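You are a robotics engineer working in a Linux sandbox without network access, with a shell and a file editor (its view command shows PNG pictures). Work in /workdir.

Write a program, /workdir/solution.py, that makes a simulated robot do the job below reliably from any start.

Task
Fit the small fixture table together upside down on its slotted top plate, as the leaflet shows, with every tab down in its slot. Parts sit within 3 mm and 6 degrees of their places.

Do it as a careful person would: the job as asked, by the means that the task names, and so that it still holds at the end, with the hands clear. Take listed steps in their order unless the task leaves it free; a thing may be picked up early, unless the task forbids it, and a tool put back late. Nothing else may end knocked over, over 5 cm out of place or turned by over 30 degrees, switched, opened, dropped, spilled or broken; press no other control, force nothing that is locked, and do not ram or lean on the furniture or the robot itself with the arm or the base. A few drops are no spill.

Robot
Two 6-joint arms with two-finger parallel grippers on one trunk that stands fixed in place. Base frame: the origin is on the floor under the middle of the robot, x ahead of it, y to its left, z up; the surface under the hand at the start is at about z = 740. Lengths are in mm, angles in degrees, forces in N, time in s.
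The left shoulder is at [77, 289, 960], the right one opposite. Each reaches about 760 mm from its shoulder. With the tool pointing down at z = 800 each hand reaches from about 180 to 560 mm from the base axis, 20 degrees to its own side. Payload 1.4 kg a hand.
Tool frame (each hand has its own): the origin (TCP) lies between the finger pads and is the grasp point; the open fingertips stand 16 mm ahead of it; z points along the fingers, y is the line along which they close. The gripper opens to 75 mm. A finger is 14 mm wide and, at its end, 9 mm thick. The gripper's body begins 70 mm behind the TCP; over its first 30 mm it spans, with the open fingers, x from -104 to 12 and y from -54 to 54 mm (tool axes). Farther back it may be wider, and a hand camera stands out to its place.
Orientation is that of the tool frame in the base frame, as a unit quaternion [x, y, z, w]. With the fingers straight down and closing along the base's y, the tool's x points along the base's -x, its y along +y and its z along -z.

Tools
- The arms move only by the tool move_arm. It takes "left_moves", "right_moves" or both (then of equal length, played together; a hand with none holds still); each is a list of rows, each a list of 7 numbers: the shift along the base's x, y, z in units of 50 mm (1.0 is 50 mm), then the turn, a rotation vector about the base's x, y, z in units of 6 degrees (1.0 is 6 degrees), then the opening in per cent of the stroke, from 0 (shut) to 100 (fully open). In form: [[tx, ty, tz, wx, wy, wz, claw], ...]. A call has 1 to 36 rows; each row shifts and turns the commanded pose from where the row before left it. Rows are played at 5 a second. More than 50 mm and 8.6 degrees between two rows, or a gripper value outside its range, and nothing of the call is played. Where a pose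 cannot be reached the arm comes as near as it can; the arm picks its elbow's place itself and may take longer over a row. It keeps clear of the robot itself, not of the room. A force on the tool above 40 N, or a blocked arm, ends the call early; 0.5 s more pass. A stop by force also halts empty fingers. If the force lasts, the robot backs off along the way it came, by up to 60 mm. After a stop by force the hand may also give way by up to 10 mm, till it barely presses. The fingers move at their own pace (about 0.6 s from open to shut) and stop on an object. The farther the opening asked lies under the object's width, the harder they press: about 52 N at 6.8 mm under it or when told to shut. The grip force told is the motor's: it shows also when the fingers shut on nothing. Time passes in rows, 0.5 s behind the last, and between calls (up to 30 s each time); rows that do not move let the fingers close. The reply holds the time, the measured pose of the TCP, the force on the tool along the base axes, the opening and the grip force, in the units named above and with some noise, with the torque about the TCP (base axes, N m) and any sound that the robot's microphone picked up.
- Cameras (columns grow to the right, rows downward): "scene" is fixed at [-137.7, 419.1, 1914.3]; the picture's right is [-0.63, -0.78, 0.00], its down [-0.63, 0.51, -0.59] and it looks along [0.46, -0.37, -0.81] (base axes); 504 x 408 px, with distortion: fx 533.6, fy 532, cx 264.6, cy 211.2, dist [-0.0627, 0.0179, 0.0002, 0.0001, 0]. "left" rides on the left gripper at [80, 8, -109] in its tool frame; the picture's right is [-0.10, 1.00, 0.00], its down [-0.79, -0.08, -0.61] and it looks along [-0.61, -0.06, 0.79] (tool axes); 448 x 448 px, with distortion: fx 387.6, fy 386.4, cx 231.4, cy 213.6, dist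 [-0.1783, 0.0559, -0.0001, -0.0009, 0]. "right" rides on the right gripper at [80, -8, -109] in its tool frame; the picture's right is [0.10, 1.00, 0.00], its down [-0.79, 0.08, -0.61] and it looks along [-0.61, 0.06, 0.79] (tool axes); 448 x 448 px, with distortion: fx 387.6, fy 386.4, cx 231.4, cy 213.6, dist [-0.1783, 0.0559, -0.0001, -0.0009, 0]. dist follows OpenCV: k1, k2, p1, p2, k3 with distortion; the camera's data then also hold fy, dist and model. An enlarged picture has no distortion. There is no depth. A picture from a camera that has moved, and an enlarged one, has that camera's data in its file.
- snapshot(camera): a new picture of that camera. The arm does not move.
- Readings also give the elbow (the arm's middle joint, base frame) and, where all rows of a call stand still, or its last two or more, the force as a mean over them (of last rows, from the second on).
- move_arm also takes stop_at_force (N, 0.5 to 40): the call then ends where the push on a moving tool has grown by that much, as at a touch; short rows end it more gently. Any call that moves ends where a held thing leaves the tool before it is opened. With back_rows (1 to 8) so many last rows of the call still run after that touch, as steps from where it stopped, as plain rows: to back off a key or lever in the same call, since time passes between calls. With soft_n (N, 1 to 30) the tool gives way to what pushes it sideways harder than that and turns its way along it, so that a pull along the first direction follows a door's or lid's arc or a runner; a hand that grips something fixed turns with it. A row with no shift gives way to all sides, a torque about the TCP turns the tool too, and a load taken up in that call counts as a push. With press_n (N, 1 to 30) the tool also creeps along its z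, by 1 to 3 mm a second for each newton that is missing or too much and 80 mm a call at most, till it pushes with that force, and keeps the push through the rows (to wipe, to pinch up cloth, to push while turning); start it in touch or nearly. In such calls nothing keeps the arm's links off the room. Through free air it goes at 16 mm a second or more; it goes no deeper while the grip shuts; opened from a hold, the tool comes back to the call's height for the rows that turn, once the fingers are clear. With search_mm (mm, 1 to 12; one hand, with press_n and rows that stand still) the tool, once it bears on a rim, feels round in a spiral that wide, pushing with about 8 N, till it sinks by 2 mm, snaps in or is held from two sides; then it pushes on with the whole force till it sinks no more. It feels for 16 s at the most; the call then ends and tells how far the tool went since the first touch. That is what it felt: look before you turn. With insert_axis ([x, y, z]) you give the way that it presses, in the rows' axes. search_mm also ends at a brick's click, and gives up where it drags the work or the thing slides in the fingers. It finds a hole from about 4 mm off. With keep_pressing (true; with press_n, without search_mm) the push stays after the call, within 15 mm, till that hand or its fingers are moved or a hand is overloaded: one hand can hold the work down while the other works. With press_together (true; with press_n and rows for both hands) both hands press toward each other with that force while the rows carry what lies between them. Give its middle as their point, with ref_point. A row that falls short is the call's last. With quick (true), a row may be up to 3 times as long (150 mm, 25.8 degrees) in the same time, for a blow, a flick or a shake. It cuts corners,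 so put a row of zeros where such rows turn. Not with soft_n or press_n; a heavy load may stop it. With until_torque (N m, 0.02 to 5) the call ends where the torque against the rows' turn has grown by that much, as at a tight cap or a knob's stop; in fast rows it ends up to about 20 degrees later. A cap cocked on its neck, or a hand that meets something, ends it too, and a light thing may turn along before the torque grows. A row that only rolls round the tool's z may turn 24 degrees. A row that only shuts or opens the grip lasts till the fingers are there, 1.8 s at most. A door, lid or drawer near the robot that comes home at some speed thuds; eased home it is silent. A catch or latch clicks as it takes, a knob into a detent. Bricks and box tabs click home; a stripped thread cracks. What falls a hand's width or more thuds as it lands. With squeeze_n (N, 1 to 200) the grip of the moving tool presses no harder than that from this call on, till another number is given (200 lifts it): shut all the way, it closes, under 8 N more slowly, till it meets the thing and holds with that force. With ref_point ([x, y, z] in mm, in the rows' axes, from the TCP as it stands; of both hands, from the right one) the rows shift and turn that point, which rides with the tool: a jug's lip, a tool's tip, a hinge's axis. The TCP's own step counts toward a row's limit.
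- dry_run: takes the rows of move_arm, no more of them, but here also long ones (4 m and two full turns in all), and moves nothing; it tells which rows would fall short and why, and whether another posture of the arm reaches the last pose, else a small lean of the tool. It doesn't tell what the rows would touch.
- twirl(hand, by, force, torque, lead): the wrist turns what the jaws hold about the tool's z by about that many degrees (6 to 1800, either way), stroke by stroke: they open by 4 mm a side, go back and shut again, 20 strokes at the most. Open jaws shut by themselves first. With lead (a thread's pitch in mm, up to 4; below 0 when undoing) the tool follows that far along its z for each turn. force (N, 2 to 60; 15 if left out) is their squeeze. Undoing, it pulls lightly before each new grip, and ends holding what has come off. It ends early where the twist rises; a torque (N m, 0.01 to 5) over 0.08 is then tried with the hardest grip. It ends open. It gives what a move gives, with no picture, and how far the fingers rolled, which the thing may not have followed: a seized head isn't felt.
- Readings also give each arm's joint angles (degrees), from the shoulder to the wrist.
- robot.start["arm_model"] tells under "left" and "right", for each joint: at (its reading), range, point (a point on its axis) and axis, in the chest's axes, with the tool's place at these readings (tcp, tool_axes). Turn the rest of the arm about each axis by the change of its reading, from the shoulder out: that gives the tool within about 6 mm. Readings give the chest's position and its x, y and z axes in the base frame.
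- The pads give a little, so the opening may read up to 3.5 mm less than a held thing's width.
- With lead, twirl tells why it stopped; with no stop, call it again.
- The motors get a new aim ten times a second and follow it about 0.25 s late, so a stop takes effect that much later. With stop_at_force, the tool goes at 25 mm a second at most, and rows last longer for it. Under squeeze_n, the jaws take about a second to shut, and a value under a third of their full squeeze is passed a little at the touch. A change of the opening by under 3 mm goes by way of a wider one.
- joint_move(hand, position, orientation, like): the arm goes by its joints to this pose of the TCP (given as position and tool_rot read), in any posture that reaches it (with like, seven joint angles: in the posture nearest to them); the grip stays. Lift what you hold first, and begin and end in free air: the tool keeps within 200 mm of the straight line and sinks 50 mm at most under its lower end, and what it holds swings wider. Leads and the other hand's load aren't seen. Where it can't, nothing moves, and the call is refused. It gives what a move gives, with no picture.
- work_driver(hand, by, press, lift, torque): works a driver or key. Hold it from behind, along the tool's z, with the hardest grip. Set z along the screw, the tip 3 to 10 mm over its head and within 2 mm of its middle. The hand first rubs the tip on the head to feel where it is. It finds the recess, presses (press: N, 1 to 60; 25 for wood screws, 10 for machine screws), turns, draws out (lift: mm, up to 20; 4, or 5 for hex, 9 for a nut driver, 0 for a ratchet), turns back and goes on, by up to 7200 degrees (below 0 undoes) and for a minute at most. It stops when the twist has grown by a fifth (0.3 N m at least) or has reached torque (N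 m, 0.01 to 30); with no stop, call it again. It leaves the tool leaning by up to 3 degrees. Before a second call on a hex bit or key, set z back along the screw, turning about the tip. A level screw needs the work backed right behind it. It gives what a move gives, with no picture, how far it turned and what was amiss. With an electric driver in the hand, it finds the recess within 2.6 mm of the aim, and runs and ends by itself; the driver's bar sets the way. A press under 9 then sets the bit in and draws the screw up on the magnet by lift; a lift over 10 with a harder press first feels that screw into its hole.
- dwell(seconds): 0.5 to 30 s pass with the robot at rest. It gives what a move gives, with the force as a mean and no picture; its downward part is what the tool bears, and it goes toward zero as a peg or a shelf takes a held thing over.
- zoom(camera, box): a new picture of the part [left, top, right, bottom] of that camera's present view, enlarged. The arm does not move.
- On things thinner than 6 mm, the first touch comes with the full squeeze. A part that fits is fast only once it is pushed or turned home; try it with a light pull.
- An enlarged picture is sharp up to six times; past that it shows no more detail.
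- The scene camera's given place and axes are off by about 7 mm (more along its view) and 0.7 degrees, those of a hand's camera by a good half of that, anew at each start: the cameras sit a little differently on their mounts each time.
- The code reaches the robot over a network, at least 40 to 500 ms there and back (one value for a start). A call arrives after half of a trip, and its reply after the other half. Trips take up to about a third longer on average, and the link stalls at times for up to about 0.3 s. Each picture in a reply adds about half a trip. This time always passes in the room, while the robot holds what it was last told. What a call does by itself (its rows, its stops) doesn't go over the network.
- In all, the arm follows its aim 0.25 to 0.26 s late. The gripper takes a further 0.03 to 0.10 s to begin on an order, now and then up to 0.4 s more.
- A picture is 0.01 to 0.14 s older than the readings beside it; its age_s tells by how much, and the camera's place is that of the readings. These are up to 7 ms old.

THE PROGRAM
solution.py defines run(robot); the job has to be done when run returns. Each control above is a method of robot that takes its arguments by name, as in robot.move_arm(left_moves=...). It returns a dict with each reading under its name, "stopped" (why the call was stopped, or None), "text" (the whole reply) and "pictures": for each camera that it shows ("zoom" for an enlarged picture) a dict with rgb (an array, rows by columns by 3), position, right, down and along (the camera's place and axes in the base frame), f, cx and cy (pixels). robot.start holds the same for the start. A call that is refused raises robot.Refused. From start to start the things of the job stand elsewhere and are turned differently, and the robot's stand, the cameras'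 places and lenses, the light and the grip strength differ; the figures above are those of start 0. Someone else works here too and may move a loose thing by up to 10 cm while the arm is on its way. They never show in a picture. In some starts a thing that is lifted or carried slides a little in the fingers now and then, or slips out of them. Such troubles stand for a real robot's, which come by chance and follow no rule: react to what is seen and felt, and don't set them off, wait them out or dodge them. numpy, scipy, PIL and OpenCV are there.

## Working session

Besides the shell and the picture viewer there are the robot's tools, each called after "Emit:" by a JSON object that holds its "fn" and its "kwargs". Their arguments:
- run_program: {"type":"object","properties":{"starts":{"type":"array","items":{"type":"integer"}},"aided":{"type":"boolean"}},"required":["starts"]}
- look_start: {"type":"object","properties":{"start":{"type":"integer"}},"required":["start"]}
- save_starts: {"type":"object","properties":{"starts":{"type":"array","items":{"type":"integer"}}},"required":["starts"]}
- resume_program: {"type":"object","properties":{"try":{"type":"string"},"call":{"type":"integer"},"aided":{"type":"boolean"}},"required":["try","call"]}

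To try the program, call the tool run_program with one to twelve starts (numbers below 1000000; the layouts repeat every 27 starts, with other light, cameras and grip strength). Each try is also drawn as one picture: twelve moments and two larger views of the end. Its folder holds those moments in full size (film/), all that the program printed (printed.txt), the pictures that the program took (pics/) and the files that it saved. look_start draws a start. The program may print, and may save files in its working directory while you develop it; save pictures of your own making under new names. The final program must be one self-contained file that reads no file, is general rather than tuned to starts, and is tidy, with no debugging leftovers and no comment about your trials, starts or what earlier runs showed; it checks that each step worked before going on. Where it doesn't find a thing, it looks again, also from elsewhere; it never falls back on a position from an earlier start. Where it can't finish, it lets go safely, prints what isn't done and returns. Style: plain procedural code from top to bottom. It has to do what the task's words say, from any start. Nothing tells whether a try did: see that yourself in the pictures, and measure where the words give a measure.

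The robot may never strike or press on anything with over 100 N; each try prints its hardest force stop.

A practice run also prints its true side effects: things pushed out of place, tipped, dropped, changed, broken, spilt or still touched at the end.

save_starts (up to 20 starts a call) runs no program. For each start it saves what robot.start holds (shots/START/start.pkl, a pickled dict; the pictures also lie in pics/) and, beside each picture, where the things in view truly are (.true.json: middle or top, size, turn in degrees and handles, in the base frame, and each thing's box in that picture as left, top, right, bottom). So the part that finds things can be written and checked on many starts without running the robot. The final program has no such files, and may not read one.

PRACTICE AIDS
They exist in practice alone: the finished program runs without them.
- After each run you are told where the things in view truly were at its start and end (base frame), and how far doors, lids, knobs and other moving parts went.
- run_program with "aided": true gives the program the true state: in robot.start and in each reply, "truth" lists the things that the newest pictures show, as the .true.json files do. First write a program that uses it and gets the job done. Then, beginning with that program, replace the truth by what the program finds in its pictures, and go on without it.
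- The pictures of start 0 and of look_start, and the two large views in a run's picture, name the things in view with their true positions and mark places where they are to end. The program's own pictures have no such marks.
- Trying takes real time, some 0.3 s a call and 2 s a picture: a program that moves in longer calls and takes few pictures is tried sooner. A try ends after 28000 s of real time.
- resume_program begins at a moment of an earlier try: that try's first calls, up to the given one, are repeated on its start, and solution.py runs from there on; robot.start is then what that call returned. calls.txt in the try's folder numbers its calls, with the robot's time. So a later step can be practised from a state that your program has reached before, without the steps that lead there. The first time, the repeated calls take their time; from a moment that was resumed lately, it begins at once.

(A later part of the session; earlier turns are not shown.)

```bash
cd /workdir; cat src/70_fit.py | grep -v "NOTE("
```

```text
# ---------------------------------------------------------------- fitting
# A held part is steered by its foot, the middle of its lower edge, relative to where the foot is to end:
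# along x, across y, up z, and the turns about these: lean, pitch and yaw.
HOME, FREE = (0, 0, 0, 0, 0, 0), (0, 0, 0)


def foot_of(kind):
    return shift(0, 0, -LEG_HIGH if kind == "leg" else -BODY - TAB)


def tool_for(arm, goal, offset):
    """The tool's pose for this offset of the held part, with less of its turns where the reach ends."""
    foot = foot_of(arm["held"]["kind"])
    for share in (1, 0.7, 0.4, 0):
        T = goal @ foot @ turn(np.repeat([1, share], 3) * offset) @ inv(foot) @ inv(in_hand(arm))
        if slack(arm, joints_for(arm, T)) > -2:
            break
    return T


def offset_of(kind, pose, goal):
    return twist(inv(goal @ foot_of(kind)) @ pose @ foot_of(kind))


def offset_now(job, arm, goal):
    return offset_of(arm["held"]["kind"], where(job, arm) @ in_hand(arm), goal)


def feel(job, arm, goal, *steps, on=0.0):
    """Moves the held part's foot by steps of (offset, push along x, y, z and, if any, torque about z, rows).

    The push acts on a point this far along the foot. Returns the offset at which the foot has come to rest."""
    at = carry(foot_of(arm["held"]["kind"]), (on, 0, 0))
    steer(job, arm, [(aim_for(arm, tool_for(arm, goal, offset), force=goal[:3, :3] @ push[:3], at=at,
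                              torque=(0, 0, sum(push[3:]))), rows) for offset, push, rows in steps])
    if not holds(job, arm, arm["held"]["width"]):
        raise Mishap(f"a {arm['held']['kind']} has slipped out of the fingers")
    return offset_now(job, arm, goal)


def hover(job, arm, goal, offset):
    """Brings the held part to rest at an offset in free air, and takes out what the arm lags."""
    feel(job, arm, goal, (offset, FREE, 3), (offset, FREE, 1))
    settle(job, arm, tool_for(arm, goal, offset))


def wiggle(job, arm, goal, at, strength, lean=1.0):
    """Presses the held part down while pushing it to all sides in turn; at is where it rests."""
    steps = []
    for i in range(12):
        c, s, slow = np.cos(np.pi * i / 3), np.sin(np.pi * i / 3), np.sin(np.pi * i / 6)
        offset = (0, 0, max(at[2] - 4 - i, 0), lean * np.cos(np.pi * i / 6), lean * slow * 0.6, 0)
        steps.append((offset, (strength * c, strength * s, -1.5 - strength, 0.08 * strength * slow), 1))
    return feel(job, arm, goal, *steps, (steps[-1][0][:3] + (0, 0, 0), (0, 0, -2 - strength), 2))


def height_of(kind, at):
    """How far the higher tab, or the foot, of a part at this offset is from being all the way down."""
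    return at[2] + (0 if kind == "leg" else SHEETS[kind]["tab_at"]) * abs(np.sin(np.radians(at[4])))


def slide_in(job, arm, goal, attempt, rim=TAB):
    """Lands a sheet on the corner of a tab, on a rim this high, and drags it till that tab drops in and then the other.

    Returns how far the sheet has sunk below the rim."""
    kind, slots = arm["held"]["kind"], rim == TAB
    sheet, end = SHEETS[kind], (1, -1, -1, 1)[attempt % 4]
    pitch, corner = end * (3.2 if kind.startswith("long") else 3.8), end * (sheet["tab_at"] + sheet["tab"] / 2)
    raised = corner * np.sin(np.radians(pitch))
    x, up = -slots * end * (5 if kind == "short apron" and attempt % 2 == 0 else 7), np.eye(6)[2]
    if slots and kind.endswith("apron"):  # the ends of the ribs guide it
        way = np.sign(goal[:2, 1] @ (goal[:2, 3] - job["plate"][:2, 3]))
        start, side = np.array([x, 0, rim + raised, -2.5 * way, pitch, 0]), -1.5 * way
        feel(job, arm, goal, (start + [0, 7 * way, 13, 0, 0, 0], FREE, 5))
        at = landed = feel(job, arm, goal, (start + 11 * up, (0, side, 0), 4), (start, (0, side, 0), 3),
                           (start, (0, side, -4), 3), on=corner / 2)
        side = 0.8 * way if attempt % 3 == 2 else side
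    else:
        way = np.sign(goal[:2, 1] @ (goal[:2, 3] - arm["points"][0][:2])) * (-1) ** attempt
        start, side = np.array([x, -(5 if slots else 7) * way, rim + raised, -3 * way, pitch, 0]), 0.8 * way
        feel(job, arm, goal, (start + 10 * up, FREE, 5))
        landed = feel(job, arm, goal, (start + 10 * up, FREE, 1), (start, FREE, 3), (start, (0, 0, -3), 3), on=corner)
        at = feel(job, arm, goal, ((x, 2 * way, landed[2], start[3], pitch, 0), (0, 2.2 * way, -4), 12), on=corner)
    if slots and at[2] < 26 and abs(at[1]) < 7:
        along = (2 * end, 0, at[2] - 1, start[3], pitch, 0)
        at = feel(job, arm, goal, (along, (3.6 * end, side, -4), 12), on=0.7 * corner)
    if at[2] > rim + 20 or abs(at[1]) > (7 if slots else 11):
        return 0.0
    y = 0 if slots else at[1] - 2 * way
    at = feel(job, arm, goal, ((0, y, at[2] - 2, 0, 0.3 * pitch, 0), (0, 0, -4), 3))
    for push in (-2 * way, 2 * way):
        if height_of(kind, at) > 2 or push == -2 * way:
            flat = (0, y, at[2] - 2, 0, 0, 0)
            at = feel(job, arm, goal, (flat, (0, 0, -4), 2), (flat, (0, push, -4), 5), on=-0.8 * corner)
    at = feel(job, arm, goal, ((0, y, at[2] - 2 if slots else 0, 0, 0, 0), (0, 0, -5), 4))
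    if slots and height_of(kind, at) > 2.5 and abs(at[1]) < 4:
        at = wiggle(job, arm, goal, at, 2.6, 1.5)
    return landed[2] - raised - at[2]


def is_caught(job, arm, goal):
    """Whether a sheet that rests on the plate withstands a tug to and fro, as it does with its tabs in the slots."""
    x, y, z = offset_now(job, arm, goal)[:3]
    ends = [feel(job, arm, goal, ((x + 8 * way, y, z - 2, 0, 0, 0), (2.4 * way, 0, -2), 6))[0] for way in (1, -1)]
    feel(job, arm, goal, ((x, y, z - 2, 0, 0, 0), (0, 0, -3), 3))
    return ends[0] - ends[1] < 8


def scrape(job, arm, goal, at, strength):
    """Drags a part that rests on an edge lightly across to one side and the other, till it drops."""
    height, first = at[2], -1 if at[1] > 0 else 1
    for way in (first, -first):
        at = feel(job, arm, goal, ((0, 2 * way, height - 2, 0, 0, 0), (0, strength * way, -1.5), 7))
        if at[2] < height - 2.5:
            break
    return at


def sink(job, arm, goal, at):
    """Works a part that has found its way in as far down as it goes."""
    kind, strength = arm["held"]["kind"], 1.5
    for _ in range(9):
        if height_of(kind, at) < strength or strength > 3.6:
            break
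        before, at = at, wiggle(job, arm, goal, at, strength)
        if at[2] > before[2] - 3:
            strength += 0.5
        if kind == "cross rib" and abs(at[2] - BODY / 2) < 3.5:
            at = scrape(job, arm, goal, at, strength)
    feel(job, arm, goal, (HOME, (0, 0, -5), 3))


def drop_into_notches(job, arm, goal):
    """Lowers a cross rib into the notches of the long ribs and on into its slots."""
    hover(job, arm, goal, (0, 0, BODY + 9, 0, 0, 0))
    at = feel(job, arm, goal, ((0, 0, BODY + 6, 0, 0, 0), FREE, 1), ((0, 0, BODY - 6, 0, 0, 0), (0, 0, -2.5), 6))
    sink(job, arm, goal, at)


def drop_into_cell(job, arm, goal, attempt):
    """Dips one corner of a leg into its cell, pushes it into a corner of the cell and stands it up."""
    x, y = np.sign(carry(inv(goal), job["plate"][:3, 3])[:2]) * (-1 if attempt % 3 < 2 else 1)
    start = np.array([-3.5 * x, -3.5 * y, BODY + 10, -4 * y, 4 * x, 0])
    hover(job, arm, goal, start + [0, 0, 2, 0, 0, 0])
    feel(job, arm, goal, (start, FREE, 1), (start - [0, 0, 11, 0, 0, 0], (0, 0, -2.5), 5))
    corner = np.array([2 * x, 2 * y, BODY - 3, -4 * y, 4 * x, 0])
    feel(job, arm, goal, (corner, (1.2 * x, 1.2 * y, -3), 7))
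    sink(job, arm, goal, feel(job, arm, goal, (corner * [0.5, 0.5, 0.8, 0, 0, 0], (x, y, -3), 5)))


def sight_seat(job, arm, T):
    """Finds the plate from the tool pose T, or from farther back and looking more steeply if too little of it shows."""
    back = shift(0, 0, 0, yaw_of(T @ in_hand(arm)))[:3, 0]
    points = np.vstack([hand_points(LEG), carry(in_hand(arm), part_points(arm["held"]["kind"]))])
    for distance, height, nod in ((0, 0, 0), (50, 0, 0), (90, 15, 0), (40, 60, 20), (120, 60, 0), (160, 70, 0)):
        view = shift(*(-distance * back + [0, 0, height])) @ T @ turn([0, 0, 0, 0, nod, 0])
        clear = gap(carry(view, points), standing_boxes(job)) > 10
        if distance == 0 or clear and slack(arm, joints_for(arm, view)) > 0:
            travel(job, arm, view)
            pic = look(job, arm)
            see_held(arm, pic, 0.5 if arm["held"]["kind"] == "leg" else 0.7)
            if see_plate(job, arm, pic):
                break
    else:
        forget_sights(job)
        raise Mishap("the plate is not where it was")
    if distance:
        travel(job, arm, T)


def see_seat(job, arm, seat, like):
    """Looks at the plate and the held part. Returns the seat's pose, and the part's offset from it."""
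    pic, held = look(job, arm), arm["held"]
    see_plate(job, arm, pic)
    see_held(arm, pic, 0.5 if held["kind"] == "leg" else 0.7)
    goal = face(job["plate"] @ seat, like, held["kind"])
    return goal, offset_of(held["kind"], pic["camera"] @ held["seen"], goal)


def may_let_go(job, arm, goal, at, attempt):
    """Whether the held part, seen at this offset, is so far in its seat that it stands by itself."""
    kind = arm["held"]["kind"]
    height = height_of(kind, at)
    if kind in ("leg", "cross rib"):
        return height < 13 and np.abs(at[:2]).max() < 9
    if abs(at[0]) > 8 or abs(at[1]) > 4.5 or height - at[2] > 1.5 + attempt / 3:
        return False
    return height < 18 and is_caught(job, arm, goal)  # it may have slid in the fingers


def lift_out(job, arm, goal, above):
    at = offset_now(job, arm, goal) * [1, 1, 1, 0, 0, 0]
    feel(job, arm, goal, (at, FREE, 2), (at + [0, 0, 12, 0, 0, 0], FREE, 3), (above, FREE, 5), (above, FREE, 1))


def fit_in(job, arm, seat, goal):
    """Brings the held part into a seat of the plate; goal is that seat as the hand is to face it."""
    kind = arm["held"]["kind"]
    outside = 6 * np.sign(goal[:2, 1] @ (goal[:2, 3] - job["plate"][:2, 3])) * kind.endswith("apron")
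    above = (0, outside, BODY + 20, 0, 0, 0)
    sight_seat(job, arm, tool_for(arm, goal, above))
    for attempt in range(8):
        goal = face(job["plate"] @ seat, goal, kind)
        if kind == "leg":
            drop_into_cell(job, arm, goal, attempt)
        elif kind == "cross rib":
            drop_into_notches(job, arm, goal)
        else:
            slide_in(job, arm, goal, attempt)
        goal, at = see_seat(job, arm, seat, goal)
        if may_let_go(job, arm, goal, at, attempt):
            return
        lift_out(job, arm, goal, above)
        see_seat(job, arm, seat, goal)
    raise Mishap(f"a {kind} does not go into its seat")


def set_down(job, arm, goal):
    """Stands the held part on the bench or in a groove of a rack."""
    kind, above = arm["held"]["kind"], (0, 0, 48, 0, 0, 0)
    if kind == "leg":
        travel(job, arm, tool_for(arm, goal, (0, 0, 20, 0, 0, 0)))
        feel(job, arm, goal, ((0, 0, 12, 0, 0, 0), FREE, 2), (HOME, (0, 0, -2.5), 5))
        return
    travel(job, arm, tool_for(arm, goal, above))
    for attempt in range(4):
        if slide_in(job, arm, goal, attempt, GROOVE) > GROOVE / 2:
            return
        lift_out(job, arm, goal, above)
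    job["grooves"] = [groove for groove in job["grooves"] if abs(carry(inv(groove), goal[:3, 3])[1]) > 15]
    raise Mishap(f"a {kind} does not go into a groove")
```

```bash
cd /workdir; cat src/75_fallen.py src/27_lying.py | grep -v "NOTE("
```

```text
# ---------------------------------------------------------------- picking up what has fallen
def obstacles(job, margin):
    """The racks and the plate, as boxes that are wider by a margin."""
    wood = np.array([81, 12, RACK_TOP - BENCH - BODY - TAB + GROOVE])
    boxes = [(groove, wood) for groove in job["grooves"]] + [(job["plate"], np.array(PLATE) * [0.5, 0.5, 1])]
    return [(level(T, BENCH), half + [margin, margin, 0]) for T, half in boxes]


def bedded(job, pic, kind, top):
    """A face's pose, moved along the line of sight till the part rests on what is under it; None if nothing is."""
    points, is_level = carry(top @ shift(0, 0, -width_of(kind)), face_points(kind)), top[2, 2] > 0.9997
    tops = [BENCH] + [carry(T, half)[2] for T, half in obstacles(job, 0) + standing_boxes(job)
                      if gap(points * [1, 1, 0] + [0, 0, T[2, 3]], [(T, half)]) < (1 if is_level else 14)]
    if not is_level:
        return top if len(tops) > 1 and points[:, 2].min() < max(tops) + 8 else None
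    rise, sight = min(np.array(tops) + 1.5 - points[:, 2].mean(), key=abs), top[:3, 3] - pic["camera"][:3, 3]
    return shift(*sight * rise / sight[2]) @ top if abs(rise) < 9 else None


def best_face(job, pic, kind, guesses):
    """The best fit of a lying part's face to these guesses, and its score; a level one is preferred."""
    tries = [(T, slant) for T in guesses for slant in (0.05, 4)]
    if kind != "leg":  # a sheet may lean on a rack
        tries += [(level(T, BENCH + 13) @ turn([0, aside, 0, roll, 0, 0]), 4)
                  for T in guesses[:4] for roll in (-33, 33) for aside in (-5, 5)]
    best = (0.0, guesses[0], 0.0)
    for T, slant in tries:
        if best[0] < 1 - 0.04 * slant:
            top, score = fit_face(pic, kind, T, standing_boxes(job), slant)
            top = bedded(job, pic, kind, top)
            if top is not None and score - 0.04 * slant > best[0]:
                best = (score - 0.04 * slant, top, score)
    return best[1:]


def find_fallen(job, kind, place):
    """Looks round a place for a part that lies. Returns the pose of its upper face, or None."""
    arm = nearer_arm(job, place)
    take_turn(job, arm)
    for back, aside in ((140, 0), (120, 90), (120, -90), (220, 0), (40, 0)):
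        T = within_reach(arm, shift(*place[:2], 0, bearing(arm, place)) @ tool_pose(-back, aside, 1000, 0, 2))
        if T is not None:
            travel(job, arm, T, WIDE_OPEN)
            pic = look(job, arm)
            heights = BENCH + width_of(kind) + np.array([3, 21, 43])  # on the bench, on a rack, on the ribs
            guesses = [guess for z in heights for guess in face_guesses(pic, kind, np.r_[place[:2], z], 170)]
            top, score = best_face(job, pic, kind, guesses)
            if score > 0.8:
                return top
    return None


def see_fallen(job, arm, kind, top):
    """The pose of a lying part's upper face, seen from close by; what stands near it is placed anew, too."""
    take_turn(job, arm)
    for headings in ((0, 180), (30, 210), (-30, 150)):
        go_to_view(job, arm, kind, shift(0, 0, 45) @ top, headings)
        pic = look(job, arm)
        see_plate(job, arm, pic)
        for part in job["loose"]:
            if part["seat"] is None and gap([part["pose"][:3, 3]], [box_of(kind, top @ lying(kind))]) < 70:
                pose = find_loose(job, pic, part, part["pose"])
                part["pose"] = part["pose"] if pose is None else pose
        guesses = [top, level(top, top[2, 3])] + face_guesses(pic, kind, top[:3, 3], 60)
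        fit, score = best_face(job, pic, kind, guesses)
        if score > 0.75:
            return fit
    raise Mishap(f"a fallen {kind} can't be made out")


def room_to_pinch(job, T, width):
    """How far the open fingers are from things at the tool pose T; a part that stands may guide them a little."""
    between = grid((-10, 6), (-width / 2, width / 2), (8, 8), step=4)
    groups = ((12, obstacles(job, job["margin"])), (max(2 * job["margin"] - 3, 0), standing_boxes(job)))
    return min(gap(carry(shift(0, 0, 3) @ T, np.vstack([hand_points(width + spare), between])), boxes)
               for spare, boxes in groups)


def overlap(points, boxes):
    """How many of the points lie in the boxes."""
    return sum((np.abs(carry(inv(T), points)) < half).all(1).sum() for T, half in boxes)


def on_tips(tilt):
    """The tool's pose when its fingertips stand on the origin."""
    return tool_pose(0, 0, 0, 0, tilt) @ shift(-6, 0, -16)


def pinches(arm, kind, top):
    """Ways to take a lying part by its two sides: a cost, the tool's pose, the part's pose and the width to hold."""
    for yaw in (0, 180):
        if kind == "leg":
            pose = top @ shift(0, 0, 0, yaw) @ lying(kind)
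            yield 0, pose @ grip_pose(kind, LYING_GRIP), pose, LEG
        else:  # near the end that will lie behind the other hand's fingers
            tab = TAB * (abs(PINCH_AT - SHEETS[kind]["tab_at"]) < SHEETS[kind]["tab"] / 2)
            for tilt in (3, 12, 22, 32):
                T = top @ shift(-outward(arm) * PINCH_AT, tab / 2, -THICK, yaw) @ shift(-4, 0, 0) @ on_tips(tilt)
                yield tilt / 3, T, top @ lying(kind), BODY + tab


def best_pinch(job, kind, top):
    """The best way to take a lying part: its cost, the arm, the tool's and the part's pose, and the width to hold."""
    options = [(np.inf, None)]
    for arm in job["arms"]:
        for cost, T, pose, width in pinches(arm, kind, top):
            clear = room_to_pinch(job, T, width)
            room = min(slack(arm, joints_for(arm, shift(0, 0, height) @ T)) for height in (0, 50)) if clear > 1 else 0
            if room > 0:
                cost += max(0, 15 - room) + 3 * max(0, 4 - clear) + 6 * job["failed"].count((kind, arm["side"], None))
                options.append((cost, arm, T, pose, width))
    return min(options, key=lambda option: option[0])


def best_touch(job, kind, top, way, boxes):
    """How to shove a lying part: a cost, the arm, the tool's pose, and whether it is pushed at its end or dragged."""
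    along, options = top[:3, 0] @ way, []
    spots = [(x, False) for x in (0, -30, 30)]
    spots += [(-np.sign(along) * (face_model(kind)[:, 0].max() + 18), True)] if abs(along) > 1 else []
    for (x, at_end), tilt, arm, yaw in itertools.product(spots, (8, 22, 36), job["arms"], (0, 180)):
        T = top @ shift(x, 0, -THICK * at_end, yaw) @ shift(-6, 0, 0) @ on_tips(tilt)
        ends = (T, shift(*way) @ T)
        room = min(slack(arm, joints_for(arm, end)) for end in ends)
        clear = min(gap(carry(end, hand_points(0.0))[::2] + [0, 0, 3], boxes) for end in ends)
        cost = max(0, 12 - room) + 7 * max(0, 3 - clear) + 12 * (not at_end) + 99 * (room < 0)
        options.append((cost, arm, T, at_end))
    return min(options, key=lambda option: option[0])


def plan_shove(job, kind, top):
    """The best shift of a lying part, along or across it, after which it can be taken, and its touch; or None."""
    body = carry(top @ shift(0, 0, -THICK / 2), face_points(kind))
    boxes, best = obstacles(job, job["margin"]) + standing_boxes(job), (np.inf, None)
    ways = [(length / 8, length, top[:3, 0]) for length in range(25, 116, 15)]
    ways += [(length / 8, length, top[:3, 1]) for length in range(5, 46, 5)]
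    for (cost, length, axis), sign in itertools.product(sorted(ways, key=lambda way: way[0]), (1, -1)):
        way = sign * length * axis
        if any(overlap(body + share * way, boxes) > overlap(body, boxes) for share in (0.5, 1)):
            continue
        cost += best_pinch(job, kind, shift(*way) @ top)[0] if cost < best[0] else 0
        if cost < best[0]:  # it should also do if the part stops short or goes farther
            more, *touch = best_touch(job, kind, top, way, boxes)
            more += sum(5 * (best_pinch(job, kind, shift(*share * way) @ top)[1] is None) for share in (0.75, 1.25))
            best = min(best, (cost + more, (way, *touch)), key=lambda option: option[0])
    return best[1]


def shove_clear(job, kind, top):
    """Shoves a lying part with the fingertips till it can be taken. Returns about where it should be then."""
    plan = plan_shove(job, kind, top)
    if plan is None:
        job["margin"] -= 3
        raise Mishap(f"a fallen {kind} can't be got at")
    way, arm, T, at_end = plan
    press = np.array([0, 0, -2 if at_end else -14])
    take_turn(job, arm)
    travel(job, arm, shift(0, 0, 25) @ T, 0.0)
    steer(job, arm, [(aim_for(arm, T), 4), (aim_for(arm, T, force=press), 3)], rest=1)
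    start, along = where(job, arm), way / np.linalg.norm(way)
    length = np.linalg.norm(way) + 9 + 8 * at_end  # the joints have some play
    for pull in np.arange(0, 15, 1.3):
        aim = aim_for(arm, shift(*length * along) @ (T if at_end else start), force=pull * along + press)
        steer(job, arm, [(aim, 3 if pull else 10)], rest=1)
        if step_between(start, where(job, arm))[:3] @ along > length - 3:
            break
    let_go(job, arm)
    return shift(*way) @ top


def pinch(job, arm, kind, T, pose, width):
    """Takes a lying part by its two sides; for a sheet the fingertips go down to what it lies on."""
    job["failed"].append((kind, arm["side"], None))  # till it has worked
    travel(job, arm, shift(0, 0, 45) @ T, width + 12)
    steer(job, arm, [(aim_for(arm, shift(0, 0, 12) @ T), 4)], rest=2)
    settle(job, arm, shift(0, 0, 12) @ T)
    deeper = 0 if kind == "leg" else 5
    low = shift(0, 0, -deeper) @ T
    steer(job, arm, [(aim_for(arm, low), 4)])
    for aside in (0, 4, -4, 6, -6):  # a finger that has landed on an edge is pushed off it
        steer(job, arm, [(aim_for(arm, low, force=aside * T[:3, 1] - [0, 0, 0.6 * deeper]), 4 if aside else 2)], rest=1)
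        if where(job, arm)[2, 3] < low[2, 3] + 7:
            break
    set_claw(job, arm, 0.0)
    if not holds(job, arm, width) and (kind == "leg" or not BODY - 4 < opening_now(job, arm) < BODY + TAB + 2):
        job["margin"] += 3
        raise Mishap(f"the fingers closed on no fallen {kind}")
    off = twist(inv(T) @ where(job, arm)) * [1, 0, 1, 0, 1, 0]
    seen = inv(T @ turn(off) @ true_mount(arm)) @ pose
    arm["held"] = dict(kind=kind, width=opening_now(job, arm) + 1, move=None, pinched=where(job, arm),
                       taken=seen, seen=seen)
    job["failed"], job["margin"] = job["failed"][:-1], MARGIN


def lay_down(job, arm):
    """Lays a pinched part back where it lay."""
    T = arm["held"]["pinched"]
    travel(job, arm, shift(0, 0, 15) @ T)
    steer(job, arm, [(aim_for(arm, T), 4)], rest=1)
    let_go(job, arm)


def stand_up(job, arm):
    """Turns a pinched leg upright and stands it on the bench."""
    part = dict(kind="leg", pose=where(job, arm) @ in_hand(arm), seat=None, onward=False)
    places = resting_places(job, part)
    places.sort(key=lambda pose: abs(np.linalg.norm(pose[:2, 3] - arm["points"][0][:2]) - 340))
    poses = [pose @ shift(0, 0, 0, yaw) for pose in places[:25] for yaw in (0, 30, 60)]
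    goal = handiest([stance(job, arm, part, pose, LYING_GRIP, 3) for pose in poses])
    if goal is None:
        raise Mishap("there is no room to stand a fallen leg up")
    set_down(job, arm, goal)
    job["loose"].append(dict(part, pose=level(where(job, arm) @ in_hand(arm), goal[2, 3])))
    let_go(job, arm)


def see_offered(job, arm, part):
    """Notes the pose of a sheet that the other hand holds out, looking at its free side."""
    kind, side = part["kind"], -outward(arm)
    flip = shift(0, 0, 0, 90 + 90 * side) @ inv(lying(kind))
    for heading in (40, 30, 20):
        T = level(part["pose"], part["pose"][2, 3]) @ shift(0, 0, 0, side * heading) @ tool_pose(-68, 0, 90, 0, 26)
        travel(job, arm, T, WIDE_OPEN)
        pic = look(job, arm)
        fits = [fit_face(pic, kind, shift(0, 0, up) @ part["pose"] @ shift(along, 0, 0) @ flip, [], 1)
                for up in (-9, 0, 9) for along in (-15, -5, 5, 15)]
        fit, score = max(fits, key=lambda fit: fit[1])
        if score > 0.7:
            part["pose"] = fit @ inv(flip)
            return
    raise Mishap(f"a {kind} is not seen in the other hand")


def hand_over(job, giver):
    """Holds a pinched sheet out upright; the other hand takes its upper edge and stands it in a groove or a seat."""
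    kind, taker = giver["held"]["kind"], next(arm for arm in job["arms"] if arm is not giver)
    place = HAND_OVER * [1, outward(taker), 1]
    offered = shift(*place, bearing(giver, place) + 90 * outward(giver))
    part = dict(kind=kind, pose=offered, seat=None, onward=False)
    takes = {key: take if job["arms"][key[0]] is taker and key[1][0] < 36 else (np.inf, None, [])
             for key, take in stances(job, part, offered, 0).items()}
    places = [(pose, None) for pose in resting_places(job, part)]
    places += [(job["plate"] @ seat, seat) for seat in free_seats(job, kind)]
    moves = [dict(best_move(job, part, takes, stances(job, part, pose, 3)), seat=seat) for pose, seat in places]
    seating = 40 if kind == missing(job)[0] else 90  # a groove is easier, and keeps to the leaflet's order
    move = min(moves, key=lambda move: move["cost"] + seating * (move["seat"] is not None) + 99 * len(move["blockers"]))
    if move["cost"] == np.inf or move["blockers"]:
        raise Mishap(f"there is no place to stand a fallen {kind} in")
    flip = shift(0, 0, 0, 90 - 90 * outward(giver))
    travel(job, giver, offered @ flip @ inv(in_hand(giver)))
    if not holds(job, giver, giver["held"]["width"]):
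        raise Mishap(f"a {kind} has slipped out of the fingers")
    part["pose"], taker["parked"] = where(job, giver) @ in_hand(giver) @ flip, False
    see_offered(job, taker, part)
    pick(job, taker, move)
    giver["held"], T = None, where(job, giver)
    set_claw(job, giver, BODY + TAB + 16)
    steer(job, giver, [(aim_for(giver, T @ shift(0, 0, -back)), 3) for back in (30, 70)])
    take_turn(job, taker)
    deliver(job, taker, move["seat"], move["goal"])


def pick_up_fallen(job, kind, place):
    """Looks for a fallen part round a place and, if it is there, stands it up again."""
    top, seer = find_fallen(job, kind, place), None
    if top is None:
        return
    job["missed"].append((kind, top[:3, 3]))
    for _ in range(8):
        _, arm, *way = best_pinch(job, kind, top)
        if seer and arm is seer:
            pinch(job, arm, kind, *way)
            return stand_up(job, arm) if kind == "leg" else hand_over(job, arm)
        if seer and not arm:
            top = shove_clear(job, kind, top)
            arm = best_pinch(job, kind, top)[1]
        seer = arm or nearer_arm(job, top[:3, 3])
        top = see_fallen(job, seer, kind, top)
    raise Mishap(f"a fallen {kind} can't be shoved clear")


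def look_for_fallen(job, kinds):
    """Searches where parts of these kinds were last missed, as long as one is lacking."""
    for kind, place in job["missed"][::-1][:4]:
        if kind in kinds and kind in lacking(job):
            pick_up_fallen(job, kind, place)


# ---------------------------------------------------------------- finding fallen parts
# A part that lies is placed by its upper face: origin in its middle, x along the part, z up.
def lying(kind):
    """The pose of a lying part in the frame of its upper face."""
    if kind == "leg":
        return turn([-LEG_HIGH / 2, 0, -LEG / 2, 0, -90, 0])
    return turn([0, -BODY / 2, -THICK / 2, 90, 0, 0])


def face_model(kind):
    """The outline of a lying part's upper face; the ends count twice."""
    if kind == "leg":
        model = rectangle(0, 0, 0, LEG_HIGH, LEG - 2, 3, trim=2)
    else:
        sheet = SHEETS[kind]
        model = rectangle(0, 0, 0, sheet["length"], BODY, 3)
        model[:, 1] += TAB * (model[:, 7] > 0) * (np.abs(np.abs(model[:, 0]) - sheet["tab_at"]) < sheet["tab"] / 2)
    return np.vstack([model, model[model[:, 6] != 0]])


def face_points(kind):
    """Points well inside a lying part's upper face."""
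    long, wide = face_model(kind)[:, :2].min(0) + 6
    return grid((long, -long), (wide, -wide), (0, 0), step=4)


def not_steel(red, green, blue):
    """Where the colours are those of wood or of the bench."""
    return (blue < 0.8 * red) | (green > 1.08 * np.maximum(red, blue))


def face_guesses(pic, kind, near, reach):
    """Places near a point, at its height, where a picture shows even steel in the outline of a lying part."""
    step, model, inside = 3.0, face_model(kind), face_points(kind)
    (red, seen, low), (green, _, _), (blue, _, _) = (lay_flat(pic, near[2], step, channel) for channel in range(3))
    edges = sum((cv2.Sobel(c, -1, 1, 0) + 1j * cv2.Sobel(c, -1, 0, 1)) ** 2 for c in (red, green, blue)) / 192
    edges *= cv2.erode(np.uint8(seen), np.ones((3, 3))) / (np.abs(edges) + 16)
    uneven = np.maximum(np.abs(edges), seen & not_steel(red, green, blue))
    marks = np.float32(np.dstack([edges.real, edges.imag, uneven]))
    half, guesses = int(model[:, 0].max() / step) + 4, []
    marks = np.pad(cv2.GaussianBlur(marks, (0, 0), 0.5), [(half, half), (half, half), (0, 0)])
    middle = np.rint((near[:2] - low) / step).astype(int).tolist()
    wanted = cv2.circle(np.zeros(red.shape, np.uint8), middle, int(reach / step), 1, -1)
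    for yaw in range(0, 180 if kind == "leg" else 360, 4):
        T, pattern = shift(0, 0, 0, yaw), np.zeros((2 * half + 1, 2 * half + 1, 3), np.float32)
        across = (moved(T, model)[:, 6:8] @ [1, 1j]) ** 2
        for channel, (points, values) in enumerate([(model, across.real), (model, across.imag), (inside, -1)]):
            u, v = np.rint(carry(T, points[:, :3])[:, :2].T / step + half).astype(int)
            np.add.at(pattern[..., channel], (v, u), values / len(points))
        _, score, _, at = cv2.minMaxLoc(cv2.matchTemplate(marks, pattern, cv2.TM_CCORR), wanted)
        guesses.append((score, shift(*(low + step * np.array(at)), near[2], yaw)))
    return [T for _, T in sorted(guesses, key=lambda guess: -guess[0])[:4]]


def fit_face(pic, kind, T, boxes, slant):
    """Fits a part's face near the pose T and about as slanted. Returns its pose and how well it shows, from 0 to 1."""
    whole, inside, prior = face_model(kind), face_points(kind), inv(pic["camera"]) @ T
    model = whole[unblocked(carry(T, whole[:, :3]), pic["camera"][:3, 3], boxes, -1)]
    if in_sight(pic, project(pic, carry(prior, model[:, :3]))).sum() < 0.55 * len(whole):
        return T, 0.0
    prior = search(pic, prior, model[::2], [span(8, 1), span(6, 1), span(8, 4), [0], [0], span(3, 1)])
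    seen = refine(pic, prior, model, prior, [5, 5, 6, slant, slant, 3], (3, 2, 2))[0]
    pixels, normal, _ = edge_pixels(pic, seen, model)
    miss, found = find_edges(pic, pixels, normal, model[:, 9], 2)
    met, shown = found & (np.abs(miss) < 1), in_sight(pic, pixels)
    sides = [model[:, 6] < 0, model[:, 6] > 0, model[:, 7] < 0, model[:, 7] > 0, model[:, 1] > BODY / 2 + 1]
    shares = [((met & shown & side).sum() + 1) / ((shown & side).sum() + 2)
              for side in sides[:4 if kind == "leg" else 5]]
    pixels = project(pic, carry(seen, inside))
    pixels = pixels[in_sight(pic, pixels)]
    rough = sample(pic["slopes"][..., 2] + pic["slopes"][..., 4], pixels) > 6
    even = 1 - np.mean(rough | not_steel(*(sample(colour, pixels) for colour in pic["colours"])))
    return pic["camera"] @ seen, np.prod(shares) ** (1 / len(shares)) * min(1, even / 0.7)
```

```bash
cd /workdir; cp -r src old/src_061; python3 dev/final.py solution.py | grep -v shadow; python3 -m py_compile solution.py && echo ok; grep -n "NOTE\|open(\|pickle\|truth" solution.py; tail -32 solution.py; cp solution.py old/final_061.py
```

```text
unused top: {'run'}
2210 lines
ok
                margin=MARGIN,  # and other things, when it takes a part that lies
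                move=None,  # the move under way
                stale=True, surveys=0)  # whether a survey is due, and how many there were


def run(robot):
    job = new_job(robot)
    setbacks, troubled, checked = [], False, False
    for _ in range(90):
        try:
            if troubled:
                recover(job)
                troubled = False
            if setbacks.count(len(job["fitted"])) > 6:
                break
            if missing(job):
                take_step(job)
            elif not checked:
                check_all(job)
                checked = True
            else:
                break
        except Exception as mishap:  # also a refused call, or a fit that came to nothing
            print(f"{job['reply']['t']:.0f} s: {mishap}")
            setbacks, troubled = setbacks + [len(job["fitted"])], True
            if setbacks.count(len(job["fitted"])) > 9:
                break
    try:
        withdraw(job)
    except Exception as mishap:
        print(f"The hands could not be taken away: {mishap}")
    print("Not fitted: " + ", ".join(missing(job)) if missing(job) else "The table is put together.")
```

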